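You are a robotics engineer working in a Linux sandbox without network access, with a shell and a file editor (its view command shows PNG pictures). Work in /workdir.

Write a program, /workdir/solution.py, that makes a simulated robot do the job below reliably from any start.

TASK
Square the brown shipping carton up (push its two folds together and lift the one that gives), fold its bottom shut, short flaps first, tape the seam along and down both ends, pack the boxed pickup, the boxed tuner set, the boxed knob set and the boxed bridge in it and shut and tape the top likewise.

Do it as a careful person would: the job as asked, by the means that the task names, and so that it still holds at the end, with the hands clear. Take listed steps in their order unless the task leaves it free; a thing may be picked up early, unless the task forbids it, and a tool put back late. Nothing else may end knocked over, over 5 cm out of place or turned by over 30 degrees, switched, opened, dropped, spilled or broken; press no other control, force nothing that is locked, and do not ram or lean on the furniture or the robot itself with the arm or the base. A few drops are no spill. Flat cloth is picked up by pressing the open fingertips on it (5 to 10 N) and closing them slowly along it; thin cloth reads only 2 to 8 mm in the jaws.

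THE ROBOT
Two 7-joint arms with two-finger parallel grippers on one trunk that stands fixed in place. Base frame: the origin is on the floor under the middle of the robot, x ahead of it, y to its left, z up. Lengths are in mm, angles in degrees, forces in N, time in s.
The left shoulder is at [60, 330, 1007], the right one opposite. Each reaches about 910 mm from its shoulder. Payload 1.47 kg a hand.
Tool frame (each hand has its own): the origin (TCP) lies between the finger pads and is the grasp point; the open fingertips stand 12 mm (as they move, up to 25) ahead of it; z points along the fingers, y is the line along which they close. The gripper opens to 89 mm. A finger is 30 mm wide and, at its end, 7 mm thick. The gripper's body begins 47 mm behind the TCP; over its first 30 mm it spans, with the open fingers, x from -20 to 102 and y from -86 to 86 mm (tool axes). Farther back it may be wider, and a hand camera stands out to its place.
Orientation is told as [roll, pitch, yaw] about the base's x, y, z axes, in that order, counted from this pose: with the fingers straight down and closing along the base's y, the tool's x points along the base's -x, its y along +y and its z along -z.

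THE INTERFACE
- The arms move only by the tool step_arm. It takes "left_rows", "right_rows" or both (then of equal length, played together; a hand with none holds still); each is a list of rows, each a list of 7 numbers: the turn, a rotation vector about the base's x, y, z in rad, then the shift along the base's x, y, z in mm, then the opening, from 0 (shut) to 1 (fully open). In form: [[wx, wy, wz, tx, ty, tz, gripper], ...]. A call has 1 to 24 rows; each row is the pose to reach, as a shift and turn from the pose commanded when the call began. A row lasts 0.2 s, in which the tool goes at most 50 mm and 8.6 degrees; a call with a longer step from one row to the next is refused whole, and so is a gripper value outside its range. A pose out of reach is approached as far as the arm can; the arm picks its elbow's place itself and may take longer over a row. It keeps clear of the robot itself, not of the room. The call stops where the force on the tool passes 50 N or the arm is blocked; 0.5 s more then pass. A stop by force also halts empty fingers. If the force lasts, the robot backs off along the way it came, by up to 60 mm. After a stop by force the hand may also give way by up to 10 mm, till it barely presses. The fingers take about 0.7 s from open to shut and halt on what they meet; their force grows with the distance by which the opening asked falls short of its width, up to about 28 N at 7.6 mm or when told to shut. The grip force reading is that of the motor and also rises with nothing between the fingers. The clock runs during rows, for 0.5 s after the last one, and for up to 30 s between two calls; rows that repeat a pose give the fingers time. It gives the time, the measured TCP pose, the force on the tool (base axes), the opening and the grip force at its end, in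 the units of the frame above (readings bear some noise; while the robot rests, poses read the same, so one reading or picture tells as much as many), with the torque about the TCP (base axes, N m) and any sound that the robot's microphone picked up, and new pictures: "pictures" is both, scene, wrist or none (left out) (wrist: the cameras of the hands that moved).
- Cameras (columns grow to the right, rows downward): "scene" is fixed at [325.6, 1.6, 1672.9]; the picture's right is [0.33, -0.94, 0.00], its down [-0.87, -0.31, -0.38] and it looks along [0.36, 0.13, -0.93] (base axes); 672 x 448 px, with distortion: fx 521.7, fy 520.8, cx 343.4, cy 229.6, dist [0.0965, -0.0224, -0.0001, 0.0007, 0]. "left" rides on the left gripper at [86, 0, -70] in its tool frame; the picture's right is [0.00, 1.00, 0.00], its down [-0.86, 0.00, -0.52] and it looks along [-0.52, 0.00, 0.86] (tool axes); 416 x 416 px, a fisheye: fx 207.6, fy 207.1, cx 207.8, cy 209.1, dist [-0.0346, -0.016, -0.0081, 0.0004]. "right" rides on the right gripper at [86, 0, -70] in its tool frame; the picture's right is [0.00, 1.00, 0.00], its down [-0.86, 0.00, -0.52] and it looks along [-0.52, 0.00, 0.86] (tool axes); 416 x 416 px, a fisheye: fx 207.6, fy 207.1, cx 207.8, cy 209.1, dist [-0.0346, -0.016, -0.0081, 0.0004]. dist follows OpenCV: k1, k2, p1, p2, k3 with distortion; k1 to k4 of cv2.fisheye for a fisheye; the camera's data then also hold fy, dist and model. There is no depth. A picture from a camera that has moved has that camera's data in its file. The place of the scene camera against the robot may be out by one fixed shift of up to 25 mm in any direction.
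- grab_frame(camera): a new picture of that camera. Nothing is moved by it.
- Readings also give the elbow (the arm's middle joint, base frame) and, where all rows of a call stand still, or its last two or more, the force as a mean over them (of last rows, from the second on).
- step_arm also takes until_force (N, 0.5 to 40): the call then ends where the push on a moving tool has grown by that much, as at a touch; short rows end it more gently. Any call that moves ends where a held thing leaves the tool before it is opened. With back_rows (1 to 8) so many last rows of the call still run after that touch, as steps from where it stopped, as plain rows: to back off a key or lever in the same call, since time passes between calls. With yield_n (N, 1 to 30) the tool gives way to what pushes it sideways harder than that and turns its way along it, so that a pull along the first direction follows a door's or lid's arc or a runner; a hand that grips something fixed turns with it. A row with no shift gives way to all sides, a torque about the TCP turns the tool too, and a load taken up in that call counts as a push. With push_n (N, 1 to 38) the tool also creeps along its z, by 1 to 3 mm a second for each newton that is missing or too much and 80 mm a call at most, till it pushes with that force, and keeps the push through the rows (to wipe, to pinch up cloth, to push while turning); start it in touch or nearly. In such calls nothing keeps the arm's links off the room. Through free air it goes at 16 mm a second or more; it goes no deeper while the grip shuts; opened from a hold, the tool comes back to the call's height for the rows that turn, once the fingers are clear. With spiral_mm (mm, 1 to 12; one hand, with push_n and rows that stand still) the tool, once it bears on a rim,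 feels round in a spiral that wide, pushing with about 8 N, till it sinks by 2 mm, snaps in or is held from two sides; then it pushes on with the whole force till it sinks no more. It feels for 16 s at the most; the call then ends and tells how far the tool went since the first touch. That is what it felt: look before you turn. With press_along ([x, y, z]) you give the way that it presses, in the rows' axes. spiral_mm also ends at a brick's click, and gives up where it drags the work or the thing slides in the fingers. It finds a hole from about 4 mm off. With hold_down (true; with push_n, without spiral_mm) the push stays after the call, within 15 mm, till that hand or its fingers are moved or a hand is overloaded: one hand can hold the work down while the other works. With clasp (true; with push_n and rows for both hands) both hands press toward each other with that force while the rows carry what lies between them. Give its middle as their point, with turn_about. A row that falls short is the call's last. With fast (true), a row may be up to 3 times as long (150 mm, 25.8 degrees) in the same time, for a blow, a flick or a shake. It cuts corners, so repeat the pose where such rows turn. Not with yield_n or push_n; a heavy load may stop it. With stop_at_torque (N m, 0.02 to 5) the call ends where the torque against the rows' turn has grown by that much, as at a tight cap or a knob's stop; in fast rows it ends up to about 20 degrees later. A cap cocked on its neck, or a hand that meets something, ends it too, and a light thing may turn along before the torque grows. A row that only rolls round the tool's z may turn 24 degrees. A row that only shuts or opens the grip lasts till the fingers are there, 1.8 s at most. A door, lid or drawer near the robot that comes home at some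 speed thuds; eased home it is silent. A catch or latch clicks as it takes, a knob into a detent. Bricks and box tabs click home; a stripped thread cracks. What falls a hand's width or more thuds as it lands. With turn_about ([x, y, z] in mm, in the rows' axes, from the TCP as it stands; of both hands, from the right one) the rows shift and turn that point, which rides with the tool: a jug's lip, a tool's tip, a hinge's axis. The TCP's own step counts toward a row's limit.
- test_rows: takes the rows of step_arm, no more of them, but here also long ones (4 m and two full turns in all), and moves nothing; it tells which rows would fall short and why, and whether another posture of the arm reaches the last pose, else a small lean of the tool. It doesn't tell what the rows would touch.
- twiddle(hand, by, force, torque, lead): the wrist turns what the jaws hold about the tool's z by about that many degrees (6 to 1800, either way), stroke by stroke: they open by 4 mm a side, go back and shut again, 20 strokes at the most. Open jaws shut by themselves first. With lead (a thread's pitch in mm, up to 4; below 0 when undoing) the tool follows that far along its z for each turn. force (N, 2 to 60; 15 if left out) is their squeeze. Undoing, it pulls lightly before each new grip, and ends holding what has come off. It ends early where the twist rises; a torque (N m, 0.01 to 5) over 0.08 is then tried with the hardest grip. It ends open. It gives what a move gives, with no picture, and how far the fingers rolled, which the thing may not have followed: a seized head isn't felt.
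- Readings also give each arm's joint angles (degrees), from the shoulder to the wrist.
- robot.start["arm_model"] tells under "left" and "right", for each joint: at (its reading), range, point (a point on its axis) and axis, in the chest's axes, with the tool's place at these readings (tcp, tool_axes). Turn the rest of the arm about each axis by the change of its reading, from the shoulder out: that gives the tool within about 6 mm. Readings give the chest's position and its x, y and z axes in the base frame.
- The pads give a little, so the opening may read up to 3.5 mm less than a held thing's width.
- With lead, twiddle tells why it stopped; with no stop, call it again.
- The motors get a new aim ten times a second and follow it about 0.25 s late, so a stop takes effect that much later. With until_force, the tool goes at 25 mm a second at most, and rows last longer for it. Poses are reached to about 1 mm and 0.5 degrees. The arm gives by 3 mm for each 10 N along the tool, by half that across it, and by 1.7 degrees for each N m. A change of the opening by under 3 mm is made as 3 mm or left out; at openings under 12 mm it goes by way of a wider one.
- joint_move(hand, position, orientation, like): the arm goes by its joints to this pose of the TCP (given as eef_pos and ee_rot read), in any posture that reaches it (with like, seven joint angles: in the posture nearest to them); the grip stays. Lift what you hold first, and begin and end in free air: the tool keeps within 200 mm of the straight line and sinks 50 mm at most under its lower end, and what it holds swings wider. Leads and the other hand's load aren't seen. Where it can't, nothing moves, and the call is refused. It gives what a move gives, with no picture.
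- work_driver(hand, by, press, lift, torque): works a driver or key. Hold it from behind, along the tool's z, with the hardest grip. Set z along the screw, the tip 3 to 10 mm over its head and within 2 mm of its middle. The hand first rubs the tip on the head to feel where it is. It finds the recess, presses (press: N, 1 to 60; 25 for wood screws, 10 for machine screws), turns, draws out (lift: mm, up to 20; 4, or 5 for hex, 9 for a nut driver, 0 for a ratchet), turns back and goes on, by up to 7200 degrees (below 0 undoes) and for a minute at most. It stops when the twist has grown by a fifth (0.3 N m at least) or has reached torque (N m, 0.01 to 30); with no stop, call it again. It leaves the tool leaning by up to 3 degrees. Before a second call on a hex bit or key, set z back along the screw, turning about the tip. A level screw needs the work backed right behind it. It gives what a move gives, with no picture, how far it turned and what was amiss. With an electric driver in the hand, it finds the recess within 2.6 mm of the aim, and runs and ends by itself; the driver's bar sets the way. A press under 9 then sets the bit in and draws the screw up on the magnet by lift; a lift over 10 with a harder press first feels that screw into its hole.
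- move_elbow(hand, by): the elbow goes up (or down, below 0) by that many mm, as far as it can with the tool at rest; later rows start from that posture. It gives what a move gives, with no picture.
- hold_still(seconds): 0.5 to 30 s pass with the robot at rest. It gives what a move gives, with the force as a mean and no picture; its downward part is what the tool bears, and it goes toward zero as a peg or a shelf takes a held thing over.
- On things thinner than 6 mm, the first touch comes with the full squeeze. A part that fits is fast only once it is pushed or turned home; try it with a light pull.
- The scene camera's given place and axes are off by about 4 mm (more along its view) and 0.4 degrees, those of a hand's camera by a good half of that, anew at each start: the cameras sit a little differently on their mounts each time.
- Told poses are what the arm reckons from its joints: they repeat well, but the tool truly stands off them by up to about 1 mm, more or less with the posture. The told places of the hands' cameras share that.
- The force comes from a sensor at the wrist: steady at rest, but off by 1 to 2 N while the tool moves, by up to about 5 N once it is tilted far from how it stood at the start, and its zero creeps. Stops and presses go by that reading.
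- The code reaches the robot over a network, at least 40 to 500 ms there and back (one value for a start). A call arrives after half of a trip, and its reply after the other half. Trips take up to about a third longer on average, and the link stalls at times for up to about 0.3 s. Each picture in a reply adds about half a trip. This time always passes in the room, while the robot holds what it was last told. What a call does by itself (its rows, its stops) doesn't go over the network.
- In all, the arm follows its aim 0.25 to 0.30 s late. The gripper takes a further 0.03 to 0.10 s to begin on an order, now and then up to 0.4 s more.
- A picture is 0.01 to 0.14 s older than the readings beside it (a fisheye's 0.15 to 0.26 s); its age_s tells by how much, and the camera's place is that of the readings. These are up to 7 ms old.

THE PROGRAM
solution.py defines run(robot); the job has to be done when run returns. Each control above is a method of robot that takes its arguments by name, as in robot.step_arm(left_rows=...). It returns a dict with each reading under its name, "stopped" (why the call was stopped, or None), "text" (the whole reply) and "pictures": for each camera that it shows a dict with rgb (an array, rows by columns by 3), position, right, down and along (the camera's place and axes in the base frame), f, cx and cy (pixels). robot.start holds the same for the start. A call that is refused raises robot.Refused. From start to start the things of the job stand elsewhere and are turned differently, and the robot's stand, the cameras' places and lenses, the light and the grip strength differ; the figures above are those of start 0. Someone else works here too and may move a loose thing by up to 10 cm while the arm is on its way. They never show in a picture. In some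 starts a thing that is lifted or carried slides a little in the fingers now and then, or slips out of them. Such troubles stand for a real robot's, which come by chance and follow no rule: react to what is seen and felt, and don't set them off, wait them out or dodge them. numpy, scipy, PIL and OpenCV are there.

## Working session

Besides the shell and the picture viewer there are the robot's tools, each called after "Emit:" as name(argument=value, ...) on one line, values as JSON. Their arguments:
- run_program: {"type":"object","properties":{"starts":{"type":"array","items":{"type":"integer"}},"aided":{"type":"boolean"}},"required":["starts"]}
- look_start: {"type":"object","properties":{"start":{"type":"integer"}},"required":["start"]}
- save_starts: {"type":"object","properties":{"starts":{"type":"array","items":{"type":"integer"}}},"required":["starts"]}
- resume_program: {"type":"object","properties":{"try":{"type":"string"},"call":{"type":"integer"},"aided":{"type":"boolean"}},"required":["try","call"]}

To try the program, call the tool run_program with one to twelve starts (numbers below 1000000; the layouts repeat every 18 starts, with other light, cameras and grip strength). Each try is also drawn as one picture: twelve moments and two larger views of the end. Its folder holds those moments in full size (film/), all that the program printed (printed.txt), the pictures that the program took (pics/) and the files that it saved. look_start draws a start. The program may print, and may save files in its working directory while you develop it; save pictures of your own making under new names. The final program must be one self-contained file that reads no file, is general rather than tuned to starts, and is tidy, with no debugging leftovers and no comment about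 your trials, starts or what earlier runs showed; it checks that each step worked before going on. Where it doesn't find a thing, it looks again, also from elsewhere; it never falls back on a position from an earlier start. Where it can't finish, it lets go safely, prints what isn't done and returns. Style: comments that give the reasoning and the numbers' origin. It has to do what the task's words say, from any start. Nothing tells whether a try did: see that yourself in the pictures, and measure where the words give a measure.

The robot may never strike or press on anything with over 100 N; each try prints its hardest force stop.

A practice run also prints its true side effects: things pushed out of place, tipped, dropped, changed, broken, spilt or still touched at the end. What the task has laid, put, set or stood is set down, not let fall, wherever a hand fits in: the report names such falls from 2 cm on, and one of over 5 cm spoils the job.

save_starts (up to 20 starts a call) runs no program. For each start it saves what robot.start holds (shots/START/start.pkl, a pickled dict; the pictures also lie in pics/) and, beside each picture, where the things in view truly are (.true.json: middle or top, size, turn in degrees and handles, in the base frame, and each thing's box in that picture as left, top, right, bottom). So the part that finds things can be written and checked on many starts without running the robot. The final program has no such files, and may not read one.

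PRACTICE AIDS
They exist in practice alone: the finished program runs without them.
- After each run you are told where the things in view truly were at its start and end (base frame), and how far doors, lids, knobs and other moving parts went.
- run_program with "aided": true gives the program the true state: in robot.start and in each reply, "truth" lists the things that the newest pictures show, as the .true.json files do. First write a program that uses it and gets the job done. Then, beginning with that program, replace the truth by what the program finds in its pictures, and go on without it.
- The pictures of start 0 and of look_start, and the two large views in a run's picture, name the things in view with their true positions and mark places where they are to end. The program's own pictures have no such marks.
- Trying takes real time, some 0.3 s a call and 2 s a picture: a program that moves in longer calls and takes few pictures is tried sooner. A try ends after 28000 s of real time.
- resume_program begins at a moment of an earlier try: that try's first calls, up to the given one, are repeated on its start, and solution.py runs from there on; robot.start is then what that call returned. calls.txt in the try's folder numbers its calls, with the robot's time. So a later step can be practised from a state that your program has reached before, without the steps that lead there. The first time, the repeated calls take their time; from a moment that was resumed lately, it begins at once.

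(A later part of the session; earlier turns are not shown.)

Emit:
run_program(starts=[545,546,547,548,549,550,551,552,553,554,555,556], aided=false)

```text
start 545: the program ran to its end; ended at 867 s after 487 calls; force stops 0; side effects: none; picture: runs/094_start545/film.png
truly, at the start (base frame, mm): boxed pickup middle [675.0, 104.0, 758.0], turned 0.0 degrees; brown shipping carton inside top [528.0, -73.0, 818.0], turned -86.0 degrees; boxed tuner set middle [840.0, -34.0, 757.0], turned -145.0 degrees; boxed knob set middle [818.0, -161.0, 755.0], turned -90.0 degrees; boxed bridge middle [804.0, -281.0, 754.0], turned -61.0 degrees; brown shipping carton left bottom flap middle [486.0, -45.0, 748.0], turned to 0.0 degrees (shut 90.0, open 0.0); brown shipping carton left wall middle [570.0, -39.0, 748.0], turned to 2.0 degrees (shut 90.0, open 0.0); brown shipping carton front bottom flap middle [484.0, -76.0, 742.0], turned to 0.0 degrees (shut 90.0, open 0.0); brown shipping carton back bottom flap middle [495.0, -225.0, 751.0], turned to 0.0 degrees (shut 90.0, open 0.0); brown shipping carton left top flap middle [655.0, -33.0, 748.0], turned to 0.0 degrees (shut 90.0, open 0.0); brown shipping carton back wall middle [584.0, -219.0, 751.0], turned to 178.0 degrees (shut 90.0, open 0.0); brown shipping carton front top flap middle [661.0, -63.0, 742.0], turned to 0.0 degrees (shut 90.0, open 0.0); wound copper coil middle [705.0, 300.0, 746.0], turned -90.0 degrees; brown shipping carton back top flap middle [672.0, -212.0, 751.0], turned to 0.0 degrees (shut 90.0, open 0.0)
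truly, at the end (base frame, mm): brown shipping carton middle [579.0, -61.0, 866.0], turned -102.0 degrees; boxed pickup middle [675.0, 104.0, 758.0], turned 0.0 degrees; brown shipping carton inside top [655.0, -77.0, 911.0], turned -102.0 degrees; boxed tuner set middle [840.0, -34.0, 757.0], turned -145.0 degrees; boxed knob set middle [818.0, -161.0, 755.0], turned -90.0 degrees; boxed bridge middle [804.0, -281.0, 754.0], turned -61.0 degrees; brown shipping carton back bottom flap middle [707.0, -95.0, 948.0], turned to 34.7 degrees (shut 90.0, open 0.0); brown shipping carton right bottom flap middle [641.0, -148.0, 914.0], turned to 88.3 degrees (shut 90.0, open 0.0); brown shipping carton right wall middle [632.0, -185.0, 866.0], turned to 87.5 degrees (shut 90.0, open 0.0); brown shipping carton front bottom flap middle [609.0, -68.0, 940.0], turned to 53.0 degrees (shut 90.0, open 0.0); brown shipping carton back wall middle [728.0, -99.0, 866.0], turned to 92.5 degrees (shut 90.0, open 0.0); brown shipping carton left bottom flap middle [667.0, -13.0, 914.0], turned to 88.8 degrees (shut 90.0, open 0.0); brown shipping carton left wall middle [676.0, 24.0, 866.0], turned to 87.5 degrees (shut 90.0, open 0.0); brown shipping carton right top flap middle [631.0, -185.0, 781.0], turned to -1.3 degrees (shut 90.0, open 0.0); brown shipping carton back top flap middle [724.0, -98.0, 778.0], turned to 6.9 degrees (shut 90.0, open 0.0); brown shipping carton left top flap middle [676.0, 24.0, 781.0], turned to 1.2 degrees (shut 90.0, open 0.0)
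truly, parts that move: brown shipping carton left bottom flap turns from 90 (shut) to 0 (open) degrees: 0 at the start, 0 to 123.1 on the way, 88.8 at the end; brown shipping carton left wall turns from 90 (shut) to 0 (open) degrees: 2 at the start, 2 to 135 on the way, 87.5 at the end; brown shipping carton front bottom flap turns from 90 (shut) to 0 (open) degrees: 0 at the start, -0.8 to 90.3 on the way, 53 at the end; brown shipping carton back bottom flap turns from 90 (shut) to 0 (open) degrees: 0 at the start, -0.9 to 89.8 on the way, 34.7 at the end; brown shipping carton left top flap turns from 90 (shut) to 0 (open) degrees: 0 at the start, 0 to 1.3 on the way, 1.2 at the end; brown shipping carton back wall turns from 90 (shut) to 0 (open) degrees: 178 at the start, 45 to 178 on the way, 92.5 at the end; brown shipping carton front top flap turns from 90 (shut) to 0 (open) degrees: 0 at the start, -1.7 to 2.5 on the way, 1.3 at the end; brown shipping carton back top flap turns from 90 (shut) to 0 (open) degrees: 0 at the start, -0.4 to 6.9 on the way, 6.9 at the end
Trying to tape the bottom: the blade did not cut the tape.
Letting go: the gun left the right hand.
Trying to tape the bottom: the carton is not to be seen as it should stand.
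Trying to tape the bottom: not to be seen: gun.
Trying to tape the bottom: the carton is not to be seen as it should stand.
Trying to tape the bottom: not to be seen: gun.
Trying to tape the bottom: the carton is not to be seen as it should stand.
Trying to tape the bottom: not to be seen: gun.
Trying to tape the bottom: the carton is not to be seen as it should stand.
Trying to tape the bottom: not to be seen: gun.
Trying to tape the bottom: the carton is not to be seen as it should stand.
Trying to tape the bottom: not to be seen: gun.
Trying to tape the bottom: the carton is not to be seen as it should stand.
Trying to tape the bottom: not to be seen: gun.
Trying to tape the bottom: the carton is not to be seen as it should stand.
Trying to tape the bottom: not to be seen: gun.
Trying to tape the bottom: the carton is not to be seen as it should stand.
Stopped: eight tries to tape the bottom failed. Not done: tape the bottom; put the gun back; turn the carton over; pack the pickup; pack the tuner set; pack the knob set; pack the bridge; fold the short top flaps; fold the long top flaps; tape the top; put the gun back.

start 546: the program ran to its end; ended at 694 s after 388 calls; force stops 0; side effects: none; picture: runs/094_start546/film.png
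truly, at the start (base frame, mm): brown shipping carton middle [539.0, -49.0, 742.0], turned -94.0 degrees; boxed pickup middle [739.0, 90.0, 758.0], turned -115.0 degrees; brown shipping carton inside top [494.0, -46.0, 818.0], turned -94.0 degrees; boxed tuner set middle [725.0, -37.0, 757.0], turned 146.0 degrees; boxed knob set middle [533.0, 135.0, 755.0], turned 20.0 degrees; boxed bridge middle [752.0, -172.0, 754.0], turned 93.0 degrees; brown shipping carton left bottom flap middle [456.0, -13.0, 748.0], turned to 0.0 degrees (shut 90.0, open 0.0); brown shipping carton left wall middle [541.0, -19.0, 748.0], turned to 2.0 degrees (shut 90.0, open 0.0); wound copper coil middle [605.0, 350.0, 746.0], turned -90.0 degrees; brown shipping carton back bottom flap middle [439.0, -192.0, 751.0], turned to 0.0 degrees (shut 90.0, open 0.0); brown shipping carton front bottom flap middle [450.0, -43.0, 742.0], turned to 0.0 degrees (shut 90.0, open 0.0); flat ceramic magnet middle [655.0, 350.0, 743.0], turned -90.0 degrees; brown shipping carton back wall middle [527.0, -199.0, 751.0], turned to 178.0 degrees (shut 90.0, open 0.0); brown shipping carton left top flap middle [626.0, -26.0, 748.0], turned to 0.0 degrees (shut 90.0, open 0.0); brown shipping carton front top flap middle [627.0, -56.0, 742.0], turned to 0.0 degrees (shut 90.0, open 0.0); brown shipping carton back top flap middle [616.0, -206.0, 751.0], turned to 0.0 degrees (shut 90.0, open 0.0)
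truly, at the end (base frame, mm): brown shipping carton middle [502.0, 61.0, 792.0], turned -13.0 degrees; brown shipping carton right top flap middle [554.0, -31.0, 839.0], turned to 90.0 degrees (shut 90.0, open 0.0); brown shipping carton back top flap middle [481.0, -53.0, 843.0], turned to 90.3 degrees (shut 90.0, open 0.0); brown shipping carton right wall middle [591.0, -38.0, 792.0], turned to 87.7 degrees (shut 90.0, open 0.0); brown shipping carton left top flap middle [420.0, 2.0, 839.0], turned to 90.0 degrees (shut 90.0, open 0.0); brown shipping carton left wall middle [383.0, 10.0, 792.0], turned to 87.7 degrees (shut 90.0, open 0.0); brown shipping carton front top flap middle [493.0, 24.0, 843.0], turned to 90.3 degrees (shut 90.0, open 0.0); brown shipping carton back wall middle [473.0, -90.0, 792.0], turned to 92.3 degrees (shut 90.0, open 0.0); red tape gun middle [517.0, -376.0, 769.0], turned 6.0 degrees; carton leaflet middle [935.0, -130.0, 873.0], turned -85.0 degrees
truly, parts that move: brown shipping carton left bottom flap turns from 90 (shut) to 0 (open) degrees: 0 at the start, 0 to 124.2 on the way, 89.7 at the end; brown shipping carton left wall turns from 90 (shut) to 0 (open) degrees: 2 at the start, 2 to 135 on the way, 87.7 at the end; brown shipping carton back bottom flap turns from 90 (shut) to 0 (open) degrees: 0 at the start, -1.3 to 90.3 on the way, 90 at the end; brown shipping carton front bottom flap turns from 90 (shut) to 0 (open) degrees: 0 at the start, -1.5 to 90.3 on the way, 90 at the end; brown shipping carton back wall turns from 90 (shut) to 0 (open) degrees: 178 at the start, 45 to 178 on the way, 92.3 at the end; brown shipping carton left top flap turns from 90 (shut) to 0 (open) degrees: 0 at the start, 0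 to 110.4 on the way, 90 at the end; brown shipping carton front top flap turns from 90 (shut) to 0 (open) degrees: 0 at the start, -0.6 to 90.3 on the way, 90.3 at the end; brown shipping carton back top flap turns from 90 (shut) to 0 (open) degrees: 0 at the start, -1.1 to 90.3 on the way, 90.3 at the end
Trying to pack the tuner set: the tuner set is no longer where it was.

start 547: the program ran to its end; ended at 868 s after 446 calls; force stops 0; side effects: none; picture: runs/094_start547/film.png
truly, at the start (base frame, mm): boxed pickup middle [728.0, 149.0, 758.0], turned 144.0 degrees; brown shipping carton inside top [545.0, -64.0, 818.0], turned -119.0 degrees; boxed tuner set middle [787.0, -5.0, 757.0], turned 30.0 degrees; boxed knob set middle [779.0, -137.0, 755.0], turned 73.0 degrees; boxed bridge middle [783.0, -263.0, 754.0], turned 0.0 degrees; brown shipping carton back bottom flap middle [434.0, -174.0, 751.0], turned to 0.0 degrees (shut 90.0, open 0.0); brown shipping carton back wall middle [512.0, -217.0, 751.0], turned to 178.0 degrees (shut 90.0, open 0.0); brown shipping carton left bottom flap middle [524.0, -18.0, 748.0], turned to 0.0 degrees (shut 90.0, open 0.0); brown shipping carton front bottom flap middle [506.0, -42.0, 742.0], turned to 0.0 degrees (shut 90.0, open 0.0); brown shipping carton back top flap middle [589.0, -260.0, 751.0], turned to 0.0 degrees (shut 90.0, open 0.0); brown shipping carton left wall middle [599.0, -59.0, 748.0], turned to 2.0 degrees (shut 90.0, open 0.0); wound copper coil middle [655.0, 350.0, 746.0], turned -90.0 degrees; brown shipping carton front top flap middle [662.0, -128.0, 742.0], turned to 0.0 degrees (shut 90.0, open 0.0); brown shipping carton left top flap middle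 [673.0, -100.0, 748.0], turned to 0.0 degrees (shut 90.0, open 0.0); flat ceramic magnet middle [705.0, 350.0, 743.0], turned -90.0 degrees; red tape gun middle [665.0, -390.0, 769.0], turned 5.0 degrees
truly, at the end (base frame, mm): brown shipping carton middle [513.0, 116.0, 792.0], turned -7.0 degrees; brown shipping carton right top flap middle [574.0, 30.0, 839.0], turned to 90.0 degrees (shut 90.0, open 0.0); brown shipping carton back top flap middle [505.0, 1.0, 843.0], turned to 90.2 degrees (shut 90.0, open 0.0); brown shipping carton right wall middle [613.0, 26.0, 792.0], turned to 87.7 degrees (shut 90.0, open 0.0); brown shipping carton left top flap middle [438.0, 49.0, 839.0], turned to 90.0 degrees (shut 90.0, open 0.0); brown shipping carton left wall middle [400.0, 52.0, 792.0], turned to 87.7 degrees (shut 90.0, open 0.0); brown shipping carton front top flap middle [508.0, 78.0, 843.0], turned to 90.3 degrees (shut 90.0, open 0.0); brown shipping carton back wall middle [500.0, -37.0, 792.0], turned to 92.3 degrees (shut 90.0, open 0.0); carton leaflet middle [972.0, -55.0, 873.0], turned -90.0 degrees; red tape gun middle [665.0, -390.0, 769.0], turned 5.0 degrees; wound copper coil middle [655.0, 350.0, 746.0], turned -90.0 degrees
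truly, parts that move: brown shipping carton back bottom flap turns from 90 (shut) to 0 (open) degrees: 0 at the start, -0.3 to 90.2 on the way, 90 at the end; brown shipping carton back wall turns from 90 (shut) to 0 (open) degrees: 178 at the start, 45 to 178 on the way, 92.3 at the end; brown shipping carton left bottom flap turns from 90 (shut) to 0 (open) degrees: 0 at the start, 0 to 122.9 on the way, 89.7 at the end; brown shipping carton front bottom flap turns from 90 (shut) to 0 (open) degrees: 0 at the start, -0.2 to 90.3 on the way, 90 at the end; brown shipping carton back top flap turns from 90 (shut) to 0 (open) degrees: 0 at the start, -0.7 to 90.3 on the way, 90.2 at the end; brown shipping carton left wall turns from 90 (shut) to 0 (open) degrees: 2 at the start, 2 to 135 on the way, 87.7 at the end; brown shipping carton front top flap turns from 90 (shut) to 0 (open) degrees: 0 at the start, 0 to 90.3 on the way, 90.3 at the end; brown shipping carton left top flap turns from 90 (shut) to 0 (open) degrees: 0 at the start, 0 to 108.4 on the way, 90 at the end

start 548: the program ran to its end; ended at 732 s after 383 calls; force stops 0; side effects: none; picture: runs/094_start548/film.png
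truly, at the start (base frame, mm): boxed pickup middle [607.0, 270.0, 758.0], turned 168.0 degrees; brown shipping carton inside top [520.0, 70.0, 818.0], turned -90.0 degrees; boxed tuner set middle [745.0, 176.0, 757.0], turned 96.0 degrees; boxed knob set middle [805.0, 0.0, 755.0], turned -123.0 degrees; boxed bridge middle [798.0, -123.0, 754.0], turned 63.0 degrees; brown shipping carton back bottom flap middle [476.0, -80.0, 751.0], turned to 0.0 degrees (shut 90.0, open 0.0); brown shipping carton back wall middle [565.0, -80.0, 751.0], turned to 178.0 degrees (shut 90.0, open 0.0); brown shipping carton left bottom flap middle [480.0, 100.0, 748.0], turned to 0.0 degrees (shut 90.0, open 0.0); brown shipping carton left wall middle [565.0, 100.0, 748.0], turned to 2.0 degrees (shut 90.0, open 0.0); brown shipping carton front bottom flap middle [476.0, 70.0, 742.0], turned to 0.0 degrees (shut 90.0, open 0.0); red tape gun middle [563.0, -282.0, 769.0], turned 0.0 degrees; brown shipping carton back top flap middle [654.0, -80.0, 751.0], turned to 0.0 degrees (shut 90.0, open 0.0); wound copper coil middle [655.0, 450.0, 746.0], turned -90.0 degrees; brown shipping carton left top flap middle [650.0, 100.0, 748.0], turned to 0.0 degrees (shut 90.0, open 0.0); flat ceramic magnet middle [705.0, 450.0, 743.0], turned -90.0 degrees; brown shipping carton front top flap middle [654.0, 70.0, 742.0], turned to 0.0 degrees (shut 90.0, open 0.0)
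truly, at the end (base frame, mm): brown shipping carton middle [514.0, 113.0, 792.0], turned -7.0 degrees; brown shipping carton right top flap middle [576.0, 27.0, 839.0], turned to 89.9 degrees (shut 90.0, open 0.0); brown shipping carton back top flap middle [506.0, -2.0, 843.0], turned to 90.2 degrees (shut 90.0, open 0.0); brown shipping carton left top flap middle [440.0, 46.0, 839.0], turned to 89.9 degrees (shut 90.0, open 0.0); brown shipping carton right wall middle [614.0, 24.0, 792.0], turned to 87.8 degrees (shut 90.0, open 0.0); brown shipping carton left wall middle [402.0, 49.0, 792.0], turned to 87.8 degrees (shut 90.0, open 0.0); brown shipping carton front top flap middle [510.0, 75.0, 843.0], turned to 90.2 degrees (shut 90.0, open 0.0); brown shipping carton back wall middle [501.0, -40.0, 792.0], turned to 92.2 degrees (shut 90.0, open 0.0); red tape gun middle [559.0, -280.0, 769.0], turned 0.0 degrees; carton leaflet middle [954.0, -20.0, 873.0], turned -90.0 degrees
truly, parts that move: brown shipping carton back bottom flap turns from 90 (shut) to 0 (open) degrees: 0 at the start, -0.2 to 90.3 on the way, 90 at the end; brown shipping carton back wall turns from 90 (shut) to 0 (open) degrees: 178 at the start, 45 to 178 on the way, 92.2 at the end; brown shipping carton left bottom flap turns from 90 (shut) to 0 (open) degrees: 0 at the start, 0 to 122.5 on the way, 89.7 at the end; brown shipping carton left wall turns from 90 (shut) to 0 (open) degrees: 2 at the start, 2 to 135 on the way, 87.8 at the end; brown shipping carton front bottom flap turns from 90 (shut) to 0 (open) degrees: 0 at the start, -0.1 to 90.3 on the way, 90 at the end; brown shipping carton back top flap turns from 90 (shut) to 0 (open) degrees: 0 at the start, -1 to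 90.3 on the way, 90.2 at the end; brown shipping carton left top flap turns from 90 (shut) to 0 (open) degrees: 0 at the start, 0 to 108.6 on the way, 89.9 at the end; brown shipping carton front top flap turns from 90 (shut) to 0 (open) degrees: 0 at the start, 0 to 90.2 on the way, 90.2 at the end

start 549: the program ran to its end; ended at 731 s after 326 calls; force stops 0; side effects: none; picture: runs/094_start549/film.png
truly, at the start (base frame, mm): boxed pickup middle [624.0, 225.0, 758.0], turned -115.0 degrees; brown shipping carton inside top [450.0, 33.0, 818.0], turned -104.0 degrees; boxed tuner set middle [712.0, 43.0, 757.0], turned -86.0 degrees; boxed knob set middle [693.0, -93.0, 755.0], turned 67.0 degrees; boxed bridge middle [708.0, -205.0, 754.0], turned -69.0 degrees; red tape gun middle [505.0, -347.0, 769.0], turned 0.0 degrees; brown shipping carton left bottom flap middle [417.0, 72.0, 748.0], turned to 0.0 degrees (shut 90.0, open 0.0); brown shipping carton back top flap middle [544.0, -144.0, 751.0], turned to 0.0 degrees (shut 90.0, open 0.0); brown shipping carton left wall middle [500.0, 52.0, 748.0], turned to 2.0 degrees (shut 90.0, open 0.0); brown shipping carton front bottom flap middle [407.0, 44.0, 742.0], turned to 0.0 degrees (shut 90.0, open 0.0); brown shipping carton back wall middle [458.0, -123.0, 751.0], turned to 178.0 degrees (shut 90.0, open 0.0); brown shipping carton left top flap middle [583.0, 32.0, 748.0], turned to 0.0 degrees (shut 90.0, open 0.0); brown shipping carton front top flap middle [579.0, 2.0, 742.0], turned to 0.0 degrees (shut 90.0, open 0.0); brown shipping carton right bottom flap middle [368.0, -132.0, 744.0], turned to -0.0 degrees (shut 90.0, open 0.0); brown shipping carton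 back bottom flap middle [371.0, -102.0, 751.0], turned to 0.0 degrees (shut 90.0, open 0.0); wound copper coil middle [605.0, 400.0, 746.0], turned -90.0 degrees
truly, at the end (base frame, mm): brown shipping carton middle [498.0, 116.0, 792.0], turned -7.0 degrees; brown shipping carton right top flap middle [559.0, 30.0, 839.0], turned to 89.8 degrees (shut 90.0, open 0.0); brown shipping carton back top flap middle [488.0, 1.0, 843.0], turned to 90.0 degrees (shut 90.0, open 0.0); brown shipping carton right wall middle [597.0, 27.0, 792.0], turned to 88.5 degrees (shut 90.0, open 0.0); brown shipping carton left top flap middle [423.0, 48.0, 839.0], turned to 89.8 degrees (shut 90.0, open 0.0); brown shipping carton left wall middle [385.0, 52.0, 792.0], turned to 88.5 degrees (shut 90.0, open 0.0); brown shipping carton front top flap middle [494.0, 78.0, 843.0], turned to 90.2 degrees (shut 90.0, open 0.0); brown shipping carton back wall middle [484.0, -37.0, 792.0], turned to 91.5 degrees (shut 90.0, open 0.0); carton leaflet middle [889.0, -58.0, 873.0], turned -92.0 degrees; red tape gun middle [504.0, -346.0, 769.0], turned 1.0 degrees
truly, parts that move: brown shipping carton left bottom flap turns from 90 (shut) to 0 (open) degrees: 0 at the start, 0 to 124.7 on the way, 89.7 at the end; brown shipping carton back top flap turns from 90 (shut) to 0 (open) degrees: 0 at the start, -1.3 to 90.1 on the way, 90 at the end; brown shipping carton left wall turns from 90 (shut) to 0 (open) degrees: 2 at the start, 2 to 135 on the way, 88.5 at the end; brown shipping carton front bottom flap turns from 90 (shut) to 0 (open) degrees: 0 at the start, -1.2 to 90.3 on the way, 90 at the end; brown shipping carton back wall turns from 90 (shut) to 0 (open) degrees: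 178 at the start, 45 to 178 on the way, 91.5 at the end; brown shipping carton left top flap turns from 90 (shut) to 0 (open) degrees: 0 at the start, 0 to 109.2 on the way, 89.8 at the end; brown shipping carton front top flap turns from 90 (shut) to 0 (open) degrees: 0 at the start, -0.3 to 90.2 on the way, 90.2 at the end; brown shipping carton right bottom flap turns from 90 (shut) to 0 (open) degrees: -0 at the start, -0 to 122.3 on the way, 89.9 at the end

start 550: the program ran to its end; ended at 650 s after 348 calls; force stops 0; side effects: none; picture: runs/094_start550/film.png
truly, at the start (base frame, mm): boxed pickup middle [724.0, 174.0, 758.0], turned 34.0 degrees; brown shipping carton inside top [442.0, -9.0, 818.0], turned -81.0 degrees; boxed tuner set middle [726.0, 24.0, 757.0], turned 28.0 degrees; boxed knob set middle [686.0, -97.0, 755.0], turned -83.0 degrees; boxed bridge middle [721.0, -213.0, 754.0], turned -50.0 degrees; brown shipping carton back bottom flap middle [421.0, -164.0, 751.0], turned to 0.0 degrees (shut 90.0, open 0.0); brown shipping carton back wall middle [509.0, -151.0, 751.0], turned to 178.0 degrees (shut 90.0, open 0.0); brown shipping carton left wall middle [481.0, 27.0, 748.0], turned to 2.0 degrees (shut 90.0, open 0.0); brown shipping carton left bottom flap middle [397.0, 14.0, 748.0], turned to 0.0 degrees (shut 90.0, open 0.0); brown shipping carton left top flap middle [565.0, 40.0, 748.0], turned to 0.0 degrees (shut 90.0, open 0.0); brown shipping carton back top flap middle [597.0, -137.0, 751.0], turned to 0.0 degrees (shut 90.0, open 0.0); brown shipping carton front bottom flap middle [398.0, -16.0, 742.0], turned to 0.0 degrees (shut 90.0, open 0.0); brown shipping carton front top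 flap middle [573.0, 11.0, 742.0], turned to 0.0 degrees (shut 90.0, open 0.0); red tape gun middle [565.0, -370.0, 769.0], turned 6.0 degrees; wound copper coil middle [605.0, 350.0, 746.0], turned -90.0 degrees; flat ceramic magnet middle [655.0, 350.0, 743.0], turned -90.0 degrees
truly, at the end (base frame, mm): brown shipping carton middle [486.0, 124.0, 792.0], turned -6.0 degrees; brown shipping carton right top flap middle [549.0, 39.0, 839.0], turned to 90.0 degrees (shut 90.0, open 0.0); brown shipping carton back top flap middle [479.0, 9.0, 843.0], turned to 90.2 degrees (shut 90.0, open 0.0); brown shipping carton right wall middle [587.0, 36.0, 792.0], turned to 87.8 degrees (shut 90.0, open 0.0); brown shipping carton left top flap middle [412.0, 56.0, 839.0], turned to 90.0 degrees (shut 90.0, open 0.0); brown shipping carton left wall middle [374.0, 59.0, 792.0], turned to 87.8 degrees (shut 90.0, open 0.0); brown shipping carton front top flap middle [482.0, 87.0, 843.0], turned to 90.3 degrees (shut 90.0, open 0.0); brown shipping carton back wall middle [475.0, -29.0, 792.0], turned to 92.2 degrees (shut 90.0, open 0.0); carton leaflet middle [937.0, -31.0, 873.0], turned -101.0 degrees; red tape gun middle [562.0, -370.0, 769.0], turned 6.0 degrees; wound copper coil middle [605.0, 350.0, 746.0], turned -90.0 degrees; flat ceramic magnet middle [655.0, 350.0, 743.0], turned -90.0 degrees; steel pole piece middle [811.0, 302.0, 756.0], turned -90.0 degrees
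truly, parts that move: brown shipping carton back bottom flap turns from 90 (shut) to 0 (open) degrees: 0 at the start, -0.9 to 90.3 on the way, 90 at the end; brown shipping carton back wall turns from 90 (shut) to 0 (open) degrees: 178 at the start, 45 to 178 on the way, 92.2 at the end; brown shipping carton left wall turns from 90 (shut) to 0 (open) degrees: 2 at the start, 2 to 135 on the way, 87.8 at the end; brown shipping carton left bottom flap turns from 90 (shut) to 0 (open) degrees: 0 at the start, 0 to 123 on the way, 89.7 at the end; brown shipping carton left top flap turns from 90 (shut) to 0 (open) degrees: 0 at the start, 0 to 107.5 on the way, 90 at the end; brown shipping carton back top flap turns from 90 (shut) to 0 (open) degrees: 0 at the start, -1.4 to 90.2 on the way, 90.2 at the end; brown shipping carton front bottom flap turns from 90 (shut) to 0 (open) degrees: 0 at the start, -1.5 to 90.3 on the way, 90 at the end; brown shipping carton front top flap turns from 90 (shut) to 0 (open) degrees: 0 at the start, -0.3 to 90.3 on the way, 90.3 at the end

start 551: the program ran to its end; ended at 754 s after 395 calls; force stops 0; side effects: none; picture: runs/094_start551/film.png
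truly, at the start (base frame, mm): boxed pickup middle [640.0, 157.0, 758.0], turned 39.0 degrees; brown shipping carton inside top [508.0, -37.0, 818.0], turned -83.0 degrees; boxed tuner set middle [772.0, 50.0, 757.0], turned 0.0 degrees; boxed knob set middle [758.0, -42.0, 755.0], turned 152.0 degrees; boxed bridge middle [770.0, -293.0, 754.0], turned 107.0 degrees; brown shipping carton back bottom flap middle [484.0, -191.0, 751.0], turned to 0.0 degrees (shut 90.0, open 0.0); red tape gun middle [556.0, -345.0, 769.0], turned -8.0 degrees; brown shipping carton back wall middle [572.0, -180.0, 751.0], turned to 178.0 degrees (shut 90.0, open 0.0); brown shipping carton back top flap middle [660.0, -168.0, 751.0], turned to 0.0 degrees (shut 90.0, open 0.0); brown shipping carton front bottom flap middle [464.0, -43.0, 742.0], turned to 0.0 degrees (shut 90.0, open 0.0); brown shipping carton left bottom flap middle [464.0, -12.0, 748.0], turned to 0.0 degrees (shut 90.0, open 0.0); brown shipping carton left wall middle [548.0, -1.0, 748.0], turned to 2.0 degrees (shut 90.0, open 0.0); brown shipping carton left top flap middle [632.0, 10.0, 748.0], turned to 0.0 degrees (shut 90.0, open 0.0); brown shipping carton front top flap middle [640.0, -20.0, 742.0], turned to 0.0 degrees (shut 90.0, open 0.0); wound copper coil middle [655.0, 350.0, 746.0], turned -90.0 degrees
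truly, at the end (base frame, mm): brown shipping carton middle [543.0, 40.0, 792.0], turned -13.0 degrees; brown shipping carton right top flap middle [594.0, -52.0, 839.0], turned to 89.9 degrees (shut 90.0, open 0.0); brown shipping carton back top flap middle [520.0, -73.0, 843.0], turned to 90.0 degrees (shut 90.0, open 0.0); brown shipping carton right wall middle [632.0, -60.0, 792.0], turned to 88.7 degrees (shut 90.0, open 0.0); brown shipping carton left top flap middle [461.0, -19.0, 839.0], turned to 89.9 degrees (shut 90.0, open 0.0); brown shipping carton left wall middle [423.0, -11.0, 792.0], turned to 88.7 degrees (shut 90.0, open 0.0); brown shipping carton front top flap middle [535.0, 3.0, 843.0], turned to 90.2 degrees (shut 90.0, open 0.0); brown shipping carton back wall middle [512.0, -111.0, 792.0], turned to 91.3 degrees (shut 90.0, open 0.0); red tape gun middle [554.0, -344.0, 769.0], turned -8.0 degrees; carton leaflet middle [967.0, -101.0, 873.0], turned -82.0 degrees
truly, parts that move: brown shipping carton back bottom flap turns from 90 (shut) to 0 (open) degrees: 0 at the start, -1.5 to 90.3 on the way, 90 at the end; brown shipping carton back wall turns from 90 (shut) to 0 (open) degrees: 178 at the start, 45 to 178 on the way, 91.3 at the end; brown shipping carton back top flap turns from 90 (shut) to 0 (open) degrees: 0 at the start, -1.4 to 90.1 on the way, 90 at the end; brown shipping carton front bottom flap turns from 90 (shut) to 0 (open) degrees: 0 at the start, -2.5 to 90.3 on the way, 90 at the end; brown shipping carton left bottom flap turns from 90 (shut) to 0 (open) degrees: 0 at the start, 0 to 119.2 on the way, 89.7 at the end; brown shipping carton left wall turns from 90 (shut) to 0 (open) degrees: 2 at the start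, 2 to 135 on the way, 88.7 at the end; brown shipping carton left top flap turns from 90 (shut) to 0 (open) degrees: 0 at the start, 0 to 108.8 on the way, 89.9 at the end; brown shipping carton front top flap turns from 90 (shut) to 0 (open) degrees: 0 at the start, 0 to 90.2 on the way, 90.2 at the end
Trying to pack the tuner set: the tuner set left the left hand.
Trying to pack the bridge: the bridge is no longer where it was.

start 552: the program ran to its end; ended at 690 s after 377 calls; force stops 0; side effects: none; picture: runs/094_start552/film.png
truly, at the start (base frame, mm): brown shipping carton middle [514.0, 2.0, 742.0], turned -91.0 degrees; boxed pickup middle [462.0, 179.0, 758.0], turned -64.0 degrees; brown shipping carton inside top [469.0, 3.0, 818.0], turned -91.0 degrees; boxed tuner set middle [742.0, 54.0, 757.0], turned -7.0 degrees; boxed knob set middle [764.0, 165.0, 755.0], turned -137.0 degrees; boxed bridge middle [778.0, -106.0, 754.0], turned 68.0 degrees; wound copper coil middle [605.0, 350.0, 746.0], turned -90.0 degrees; flat ceramic magnet middle [655.0, 350.0, 743.0], turned -90.0 degrees; brown shipping carton back bottom flap middle [422.0, -146.0, 751.0], turned to 0.0 degrees (shut 90.0, open 0.0); brown shipping carton back wall middle [511.0, -148.0, 751.0], turned to 178.0 degrees (shut 90.0, open 0.0); brown shipping carton front bottom flap middle [425.0, 4.0, 742.0], turned to 0.0 degrees (shut 90.0, open 0.0); brown shipping carton back top flap middle [600.0, -149.0, 751.0], turned to 0.0 degrees (shut 90.0, open 0.0); brown shipping carton left bottom flap middle [429.0, 34.0, 748.0], turned to 0.0 degrees (shut 90.0, open 0.0); brown shipping carton left wall middle [514.0, 32.0, 748.0], turned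 to 2.0 degrees (shut 90.0, open 0.0); brown shipping carton left top flap middle [599.0, 31.0, 748.0], turned to 0.0 degrees (shut 90.0, open 0.0); brass baseplate middle [620.0, 480.0, 749.0], turned -90.0 degrees
truly, at the end (base frame, mm): brown shipping carton middle [511.0, 55.0, 792.0], turned -13.0 degrees; brown shipping carton right top flap middle [562.0, -37.0, 839.0], turned to 90.0 degrees (shut 90.0, open 0.0); brown shipping carton back top flap middle [488.0, -59.0, 843.0], turned to 90.3 degrees (shut 90.0, open 0.0); brown shipping carton right wall middle [599.0, -45.0, 792.0], turned to 88.3 degrees (shut 90.0, open 0.0); brown shipping carton left top flap middle [429.0, -4.0, 839.0], turned to 90.0 degrees (shut 90.0, open 0.0); brown shipping carton left wall middle [391.0, 4.0, 792.0], turned to 88.3 degrees (shut 90.0, open 0.0); brown shipping carton front top flap middle [502.0, 18.0, 843.0], turned to 90.3 degrees (shut 90.0, open 0.0); brown shipping carton back wall middle [480.0, -96.0, 792.0], turned to 91.7 degrees (shut 90.0, open 0.0); red tape gun middle [599.0, -377.0, 769.0], turned 2.0 degrees; carton leaflet middle [960.0, -92.0, 873.0], turned -85.0 degrees
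truly, parts that move: brown shipping carton back bottom flap turns from 90 (shut) to 0 (open) degrees: 0 at the start, -1.3 to 90.3 on the way, 90 at the end; brown shipping carton back wall turns from 90 (shut) to 0 (open) degrees: 178 at the start, 45 to 178 on the way, 91.7 at the end; brown shipping carton front bottom flap turns from 90 (shut) to 0 (open) degrees: 0 at the start, -1.6 to 90.3 on the way, 90 at the end; brown shipping carton back top flap turns from 90 (shut) to 0 (open) degrees: 0 at the start, -0.8 to 90.3 on the way, 90.3 at the end; brown shipping carton left bottom flap turns from 90 (shut) to 0 (open) degrees: 0 at the start, 0 to 123.2 on the way, 89.7 at the end; brown shipping carton left wall turns from 90 (shut) to 0 (open) degrees: 2 at the start, 2 to 135 on the way, 88.3 at the end; brown shipping carton left top flap turns from 90 (shut) to 0 (open) degrees: 0 at the start, 0 to 109.7 on the way, 90 at the end; brown shipping carton front top flap turns from 90 (shut) to 0 (open) degrees: 0 at the start, -0.3 to 90.3 on the way, 90.3 at the end

start 553: the program ran to its end; ended at 717 s after 342 calls; force stops 0; side effects: none; picture: runs/094_start553/film.png
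truly, at the start (base frame, mm): boxed pickup middle [668.0, 209.0, 758.0], turned -90.0 degrees; brown shipping carton inside top [437.0, 99.0, 818.0], turned -95.0 degrees; boxed tuner set middle [670.0, 69.0, 757.0], turned -102.0 degrees; boxed knob set middle [658.0, -58.0, 755.0], turned 115.0 degrees; boxed bridge middle [736.0, -169.0, 754.0], turned 46.0 degrees; brown shipping carton left bottom flap middle [400.0, 132.0, 748.0], turned to 0.0 degrees (shut 90.0, open 0.0); brown shipping carton left wall middle [484.0, 125.0, 748.0], turned to 2.0 degrees (shut 90.0, open 0.0); brown shipping carton front bottom flap middle [393.0, 103.0, 742.0], turned to 0.0 degrees (shut 90.0, open 0.0); brown shipping carton left top flap middle [569.0, 118.0, 748.0], turned to 0.0 degrees (shut 90.0, open 0.0); brown shipping carton front top flap middle [570.0, 88.0, 742.0], turned to 0.0 degrees (shut 90.0, open 0.0); brown shipping carton back bottom flap middle [381.0, -47.0, 751.0], turned to 0.0 degrees (shut 90.0, open 0.0); brown shipping carton back wall middle [469.0, -54.0, 751.0], turned to 178.0 degrees (shut 90.0, open 0.0); wound copper coil middle [605.0, 400.0, 746.0], turned -90.0 degrees; red tape gun middle [544.0, -302.0, 769.0], turned -1.0 degrees; brown shipping carton right bottom flap middle [382.0, -77.0, 744.0], turned to -0.0 degrees (shut 90.0, open 0.0); brown shipping carton right wall middle [467.0, -84.0, 744.0], turned to 2.0 degrees (shut 90.0, open 0.0)
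truly, at the end (base frame, mm): brown shipping carton middle [458.0, 151.0, 792.0], turned -7.0 degrees; brown shipping carton right top flap middle [519.0, 66.0, 839.0], turned to 90.0 degrees (shut 90.0, open 0.0); brown shipping carton back top flap middle [449.0, 36.0, 843.0], turned to 90.2 degrees (shut 90.0, open 0.0); brown shipping carton right wall middle [557.0, 62.0, 792.0], turned to 88.3 degrees (shut 90.0, open 0.0); brown shipping carton left top flap middle [383.0, 84.0, 839.0], turned to 90.0 degrees (shut 90.0, open 0.0); brown shipping carton left wall middle [345.0, 87.0, 792.0], turned to 88.3 degrees (shut 90.0, open 0.0); brown shipping carton front top flap middle [454.0, 113.0, 843.0], turned to 90.3 degrees (shut 90.0, open 0.0); brown shipping carton back wall middle [445.0, -2.0, 792.0], turned to 91.7 degrees (shut 90.0, open 0.0); red tape gun middle [542.0, -300.0, 769.0], turned 0.0 degrees; carton leaflet middle [938.0, -94.0, 873.0], turned -83.0 degrees
truly, parts that move: brown shipping carton left bottom flap turns from 90 (shut) to 0 (open) degrees: 0 at the start, 0 to 125.7 on the way, 89.7 at the end; brown shipping carton left wall turns from 90 (shut) to 0 (open) degrees: 2 at the start, 2 to 135 on the way, 88.3 at the end; brown shipping carton front bottom flap turns from 90 (shut) to 0 (open) degrees: 0 at the start, -0.1 to 90.3 on the way, 90 at the end; brown shipping carton left top flap turns from 90 (shut) to 0 (open) degrees: 0 at the start, 0 to 109 on the way, 90 at the end; brown shipping carton front top flap turns from 90 (shut) to 0 (open) degrees: 0 at the start, 0 to 90.3 on the way, 90.3 at the end; brown shipping carton back bottom flap turns from 90 (shut) to 0 (open) degrees: 0 at the start, -0.1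 to 90.3 on the way, 90 at the end; brown shipping carton back wall turns from 90 (shut) to 0 (open) degrees: 178 at the start, 45 to 178 on the way, 91.7 at the end; brown shipping carton right bottom flap turns from 90 (shut) to 0 (open) degrees: -0 at the start, -0 to 121.7 on the way, 89.7 at the end
Trying to pack the knob set: the knob set is no longer where it was.

start 554: the program ran to its end; ended at 648 s after 358 calls; force stops 0; side effects: none; picture: runs/094_start554/film.png
truly, at the start (base frame, mm): boxed pickup middle [705.0, 253.0, 758.0], turned -5.0 degrees; brown shipping carton inside top [484.0, 194.0, 818.0], turned -114.0 degrees; boxed tuner set middle [712.0, -35.0, 757.0], turned -177.0 degrees; boxed knob set middle [775.0, 82.0, 755.0], turned -47.0 degrees; boxed bridge middle [749.0, -136.0, 754.0], turned 140.0 degrees; wound copper coil middle [605.0, 500.0, 746.0], turned -90.0 degrees; flat ceramic magnet middle [655.0, 500.0, 743.0], turned -90.0 degrees; brown shipping carton left bottom flap middle [459.0, 238.0, 748.0], turned to 0.0 degrees (shut 90.0, open 0.0); brown shipping carton left wall middle [537.0, 204.0, 748.0], turned to 2.0 degrees (shut 90.0, open 0.0); brown shipping carton front bottom flap middle [444.0, 212.0, 742.0], turned to 0.0 degrees (shut 90.0, open 0.0); brass baseplate middle [620.0, 630.0, 749.0], turned -90.0 degrees; brown shipping carton left top flap middle [615.0, 170.0, 748.0], turned to 0.0 degrees (shut 90.0, open 0.0); steel pole piece middle [811.0, 452.0, 756.0], turned -90.0 degrees; brown shipping carton front top flap middle [606.0, 141.0, 742.0], turned to 0.0 degrees (shut 90.0, open 0.0); steel pole piece middle [811.0, 484.0, 756.0], turned -90.0 degrees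; steel pole piece middle [811.0, 516.0, 756.0], turned -90.0 degrees
truly, at the end (base frame, mm): brown shipping carton middle [463.0, 137.0, 792.0], turned -6.0 degrees; brown shipping carton right top flap middle [526.0, 53.0, 839.0], turned to 89.8 degrees (shut 90.0, open 0.0); brown shipping carton back top flap middle [456.0, 22.0, 843.0], turned to 90.0 degrees (shut 90.0, open 0.0); brown shipping carton right wall middle [564.0, 50.0, 792.0], turned to 88.0 degrees (shut 90.0, open 0.0); brown shipping carton left top flap middle [389.0, 69.0, 839.0], turned to 89.8 degrees (shut 90.0, open 0.0); brown shipping carton left wall middle [351.0, 72.0, 792.0], turned to 88.0 degrees (shut 90.0, open 0.0); brown shipping carton front top flap middle [459.0, 99.0, 843.0], turned to 90.1 degrees (shut 90.0, open 0.0); brown shipping carton back wall middle [452.0, -16.0, 792.0], turned to 92.0 degrees (shut 90.0, open 0.0); red tape gun middle [489.0, -224.0, 769.0], turned 6.0 degrees; carton leaflet middle [948.0, 98.0, 873.0], turned -94.0 degrees
truly, parts that move: brown shipping carton left bottom flap turns from 90 (shut) to 0 (open) degrees: 0 at the start, 0 to 123.2 on the way, 89.7 at the end; brown shipping carton left wall turns from 90 (shut) to 0 (open) degrees: 2 at the start, 2 to 135 on the way, 88 at the end; brown shipping carton front bottom flap turns from 90 (shut) to 0 (open) degrees: 0 at the start, -1.5 to 90.3 on the way, 90 at the end; brown shipping carton left top flap turns from 90 (shut) to 0 (open) degrees: 0 at the start, -0.1 to 109.5 on the way, 89.8 at the end; brown shipping carton front top flap turns from 90 (shut) to 0 (open) degrees: 0 at the start, -0.7 to 90.1 on the way, 90.1 at the end; brown shipping carton back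 wall turns from 90 (shut) to 0 (open) degrees: 178 at the start, 45 to 178 on the way, 92 at the end; brown shipping carton back bottom flap turns from 90 (shut) to 0 (open) degrees: 0 at the start, -1.1 to 90.3 on the way, 90 at the end; brown shipping carton back top flap turns from 90 (shut) to 0 (open) degrees: 0 at the start, -0.6 to 90 on the way, 90 at the end

start 555: the program ran to its end; ended at 791 s after 391 calls; force stops 0; side effects: none; picture: runs/094_start555/film.png
truly, at the start (base frame, mm): boxed pickup middle [587.0, 227.0, 758.0], turned -99.0 degrees; brown shipping carton inside top [528.0, 37.0, 818.0], turned -96.0 degrees; boxed tuner set middle [713.0, 159.0, 757.0], turned 161.0 degrees; boxed knob set middle [758.0, -66.0, 755.0], turned 126.0 degrees; boxed bridge middle [754.0, -226.0, 754.0], turned 87.0 degrees; brown shipping carton left bottom flap middle [491.0, 71.0, 748.0], turned to 0.0 degrees (shut 90.0, open 0.0); brown shipping carton back bottom flap middle [468.0, -107.0, 751.0], turned to 0.0 degrees (shut 90.0, open 0.0); brown shipping carton front bottom flap middle [484.0, 42.0, 742.0], turned to 0.0 degrees (shut 90.0, open 0.0); brown shipping carton back wall middle [556.0, -117.0, 751.0], turned to 178.0 degrees (shut 90.0, open 0.0); brown shipping carton left wall middle [576.0, 62.0, 748.0], turned to 2.0 degrees (shut 90.0, open 0.0); red tape gun middle [550.0, -334.0, 769.0], turned -5.0 degrees; brown shipping carton back top flap middle [644.0, -127.0, 751.0], turned to 0.0 degrees (shut 90.0, open 0.0); brown shipping carton left top flap middle [660.0, 52.0, 748.0], turned to 0.0 degrees (shut 90.0, open 0.0); brown shipping carton front top flap middle [661.0, 22.0, 742.0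], turned to 0.0 degrees (shut 90.0, open 0.0); wound copper coil middle [605.0, 400.0, 746.0], turned -90.0 degrees; flat ceramic magnet middle [655.0, 400.0, 743.0], turned -90.0 degrees
truly, at the end (base frame, mm): brown shipping carton middle [510.0, 105.0, 792.0], turned -6.0 degrees; brown shipping carton right top flap middle [573.0, 20.0, 839.0], turned to 90.0 degrees (shut 90.0, open 0.0); brown shipping carton back top flap middle [503.0, -11.0, 843.0], turned to 90.3 degrees (shut 90.0, open 0.0); brown shipping carton right wall middle [611.0, 17.0, 792.0], turned to 87.8 degrees (shut 90.0, open 0.0); brown shipping carton left top flap middle [437.0, 37.0, 839.0], turned to 90.0 degrees (shut 90.0, open 0.0); brown shipping carton left wall middle [398.0, 39.0, 792.0], turned to 87.8 degrees (shut 90.0, open 0.0); brown shipping carton front top flap middle [506.0, 67.0, 843.0], turned to 90.3 degrees (shut 90.0, open 0.0); brown shipping carton back wall middle [499.0, -49.0, 792.0], turned to 92.2 degrees (shut 90.0, open 0.0); carton leaflet middle [935.0, -7.0, 873.0], turned -84.0 degrees; red tape gun middle [549.0, -337.0, 769.0], turned -5.0 degrees
truly, parts that move: brown shipping carton left bottom flap turns from 90 (shut) to 0 (open) degrees: 0 at the start, 0 to 124.2 on the way, 89.7 at the end; brown shipping carton back bottom flap turns from 90 (shut) to 0 (open) degrees: 0 at the start, -0.3 to 90.3 on the way, 90 at the end; brown shipping carton front bottom flap turns from 90 (shut) to 0 (open) degrees: 0 at the start, -0.2 to 90.3 on the way, 90 at the end; brown shipping carton back wall turns from 90 (shut) to 0 (open) degrees: 178 at the start, 45 to 178 on the way, 92.2 at the end; brown shipping carton left wall turns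 from 90 (shut) to 0 (open) degrees: 2 at the start, 2 to 135 on the way, 87.8 at the end; brown shipping carton back top flap turns from 90 (shut) to 0 (open) degrees: 0 at the start, -1.2 to 90.3 on the way, 90.3 at the end; brown shipping carton left top flap turns from 90 (shut) to 0 (open) degrees: 0 at the start, 0 to 108.8 on the way, 90 at the end; brown shipping carton front top flap turns from 90 (shut) to 0 (open) degrees: 0 at the start, -0.6 to 90.3 on the way, 90.3 at the end

start 556: the program ran to its end; ended at 701 s after 413 calls; force stops 0; side effects: none; picture: runs/094_start556/film.png
truly, at the start (base frame, mm): boxed pickup middle [678.0, 92.0, 758.0], turned -100.0 degrees; brown shipping carton inside top [590.0, -99.0, 818.0], turned -94.0 degrees; boxed tuner set middle [801.0, -31.0, 757.0], turned -91.0 degrees; boxed knob set middle [812.0, -165.0, 755.0], turned -103.0 degrees; boxed bridge middle [777.0, -304.0, 754.0], turned -92.0 degrees; brown shipping carton back bottom flap middle [535.0, -246.0, 751.0], turned to 0.0 degrees (shut 90.0, open 0.0); brown shipping carton back wall middle [624.0, -252.0, 751.0], turned to 178.0 degrees (shut 90.0, open 0.0); brown shipping carton front bottom flap middle [546.0, -96.0, 742.0], turned to 0.0 degrees (shut 90.0, open 0.0); brown shipping carton left bottom flap middle [552.0, -67.0, 748.0], turned to 0.0 degrees (shut 90.0, open 0.0); brown shipping carton back top flap middle [713.0, -258.0, 751.0], turned to 0.0 degrees (shut 90.0, open 0.0); red tape gun middle [662.0, -428.0, 769.0], turned -1.0 degrees; brown shipping carton left wall middle [636.0, -72.0, 748.0], turned to 2.0 degrees (shut 90.0, open 0.0); brown shipping carton front top flap middle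 [723.0, -109.0, 742.0], turned to 0.0 degrees (shut 90.0, open 0.0); wound copper coil middle [705.0, 300.0, 746.0], turned -90.0 degrees; brown shipping carton left top flap middle [721.0, -78.0, 748.0], turned to 0.0 degrees (shut 90.0, open 0.0); flat ceramic magnet middle [755.0, 300.0, 743.0], turned -90.0 degrees
truly, at the end (base frame, mm): brown shipping carton middle [559.0, 26.0, 792.0], turned -6.0 degrees; brown shipping carton right top flap middle [622.0, -59.0, 839.0], turned to 90.0 degrees (shut 90.0, open 0.0); brown shipping carton back top flap middle [552.0, -89.0, 843.0], turned to 90.2 degrees (shut 90.0, open 0.0); brown shipping carton right wall middle [660.0, -62.0, 792.0], turned to 88.1 degrees (shut 90.0, open 0.0); brown shipping carton left top flap middle [485.0, -42.0, 839.0], turned to 90.0 degrees (shut 90.0, open 0.0); brown shipping carton left wall middle [447.0, -39.0, 792.0], turned to 88.1 degrees (shut 90.0, open 0.0); brown shipping carton front top flap middle [555.0, -12.0, 843.0], turned to 90.3 degrees (shut 90.0, open 0.0); brown shipping carton back wall middle [548.0, -127.0, 792.0], turned to 91.9 degrees (shut 90.0, open 0.0); carton leaflet middle [957.0, -85.0, 873.0], turned -89.0 degrees; red tape gun middle [658.0, -432.0, 769.0], turned 1.0 degrees
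truly, parts that move: brown shipping carton back bottom flap turns from 90 (shut) to 0 (open) degrees: 0 at the start, -1.3 to 90.3 on the way, 90 at the end; brown shipping carton back wall turns from 90 (shut) to 0 (open) degrees: 178 at the start, 45 to 178 on the way, 91.9 at the end; brown shipping carton front bottom flap turns from 90 (shut) to 0 (open) degrees: 0 at the start, -2.2 to 90.3 on the way, 90 at the end; brown shipping carton left bottom flap turns from 90 (shut) to 0 (open) degrees: 0 at the start, 0 to 123.8 on the way, 89.7 at the end; brown shipping carton back top flap turns from 90 (shut) to 0 (open) degrees: 0 at the start, -1.4 to 90.3 on the way, 90.2 at the end; brown shipping carton left wall turns from 90 (shut) to 0 (open) degrees: 2 at the start, 2 to 135 on the way, 88.1 at the end; brown shipping carton front top flap turns from 90 (shut) to 0 (open) degrees: 0 at the start, -1.5 to 90.3 on the way, 90.3 at the end; brown shipping carton left top flap turns from 90 (shut) to 0 (open) degrees: 0 at the start, 0 to 107.5 on the way, 90 at the end
Trying to pack the knob set: the right hand does not feel the surface where it was seen.
```

```bash
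cd /workdir; cat runs/094_start545/calls.txt | sed -n 95,175p | cut -c1-260; ls runs/094_start545/pics | head -70
```

```text
95 181.6 s grab_frame
96 182.8 s step_arm
97 185.6 s step_arm
98 190.3 s step_arm
99 192.1 s step_arm
100 193.6 s step_arm
101 195.0 s step_arm
102 195.9 s step_arm
103 196.7 s step_arm
104 197.6 s step_arm
105 201.2 s step_arm
106 202.3 s step_arm
107 203.2 s step_arm
108 204.1 s step_arm
109 205.5 s step_arm
110 206.4 s step_arm
111 207.3 s step_arm
112 208.1 s step_arm
113 209.0 s step_arm
114 209.9 s step_arm
115 210.7 s step_arm
116 211.6 s step_arm
117 213.1 s step_arm
118 214.7 s step_arm
119 216.2 s step_arm
120 217.3 s step_arm
121 218.3 s step_arm
122 219.6 s step_arm
123 222.1 s step_arm
124 223.1 s step_arm
125 225.4 s step_arm
126 226.4 s step_arm
127 228.1 s step_arm
128 229.2 s step_arm
129 230.2 s step_arm
130 233.0 s step_arm
131 234.4 s step_arm
132 235.9 s step_arm
133 240.3 s step_arm
134 241.2 s step_arm
135 243.7 s step_arm
136 245.0 s joint_move
137 247.9 s step_arm
138 248.9 s joint_move
139 252.6 s step_arm
140 254.8 s joint_move
141 254.9 s grab_frame
142 255.0 s grab_frame
143 262.8 s step_arm
144 265.0 s joint_move
145 265.1 s grab_frame
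146 265.3 s grab_frame
147 272.6 s step_arm
148 272.8 s grab_frame
149 272.9 s grab_frame
150 277.1 s step_arm
151 277.2 s grab_frame
152 277.4 s grab_frame
153 280.6 s step_arm
154 281.9 s joint_move
155 284.3 s joint_move
156 284.4 s grab_frame
157 284.6 s grab_frame
158 289.4 s step_arm
159 289.5 s grab_frame
160 289.7 s grab_frame
161 293.5 s step_arm
162 293.6 s grab_frame
163 293.8 s grab_frame
164 297.6 s step_arm
165 297.7 s grab_frame
166 297.8 s grab_frame
167 301.0 s step_arm
168 301.1 s grab_frame
169 301.3 s grab_frame
170 308.5 s step_arm
171 308.7 s grab_frame
172 308.9 s grab_frame
173 316.1 s step_arm
174 317.6 s joint_move
175 317.7 s grab_frame
000_left.json
000_left.png
000_right.json
000_right.png
000_scene.json
000_scene.png
006_left.json
006_left.png
007_right.json
007_right.png
009_left.json
009_left.png
010_right.json
010_right.png
013_left.json
013_left.png
014_right.json
014_right.png
047_left.json
047_left.png
048_right.json
048_right.png
050_left.json
050_left.png
051_right.json
051_right.png
069_left.json
069_left.png
070_right.json
070_right.png
083_left.json
083_left.png
084_right.json
084_right.png
086_left.json
086_left.png
087_right.json
087_right.png
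093_left.json
093_left.png
094_right.json
094_right.png
098_right.json
098_right.png
100_right.json
100_right.png
107_right.json
107_right.png
110_right.json
110_right.png
112_right.json
112_right.png
118_right.json
118_right.png
170_left.json
170_left.png
171_right.json
171_right.png
174_left.json
174_left.png
175_right.json
175_right.png
178_left.json
178_left.png
179_right.json
179_right.png
181_left.json
181_left.png
182_right.json
182_right.png
```

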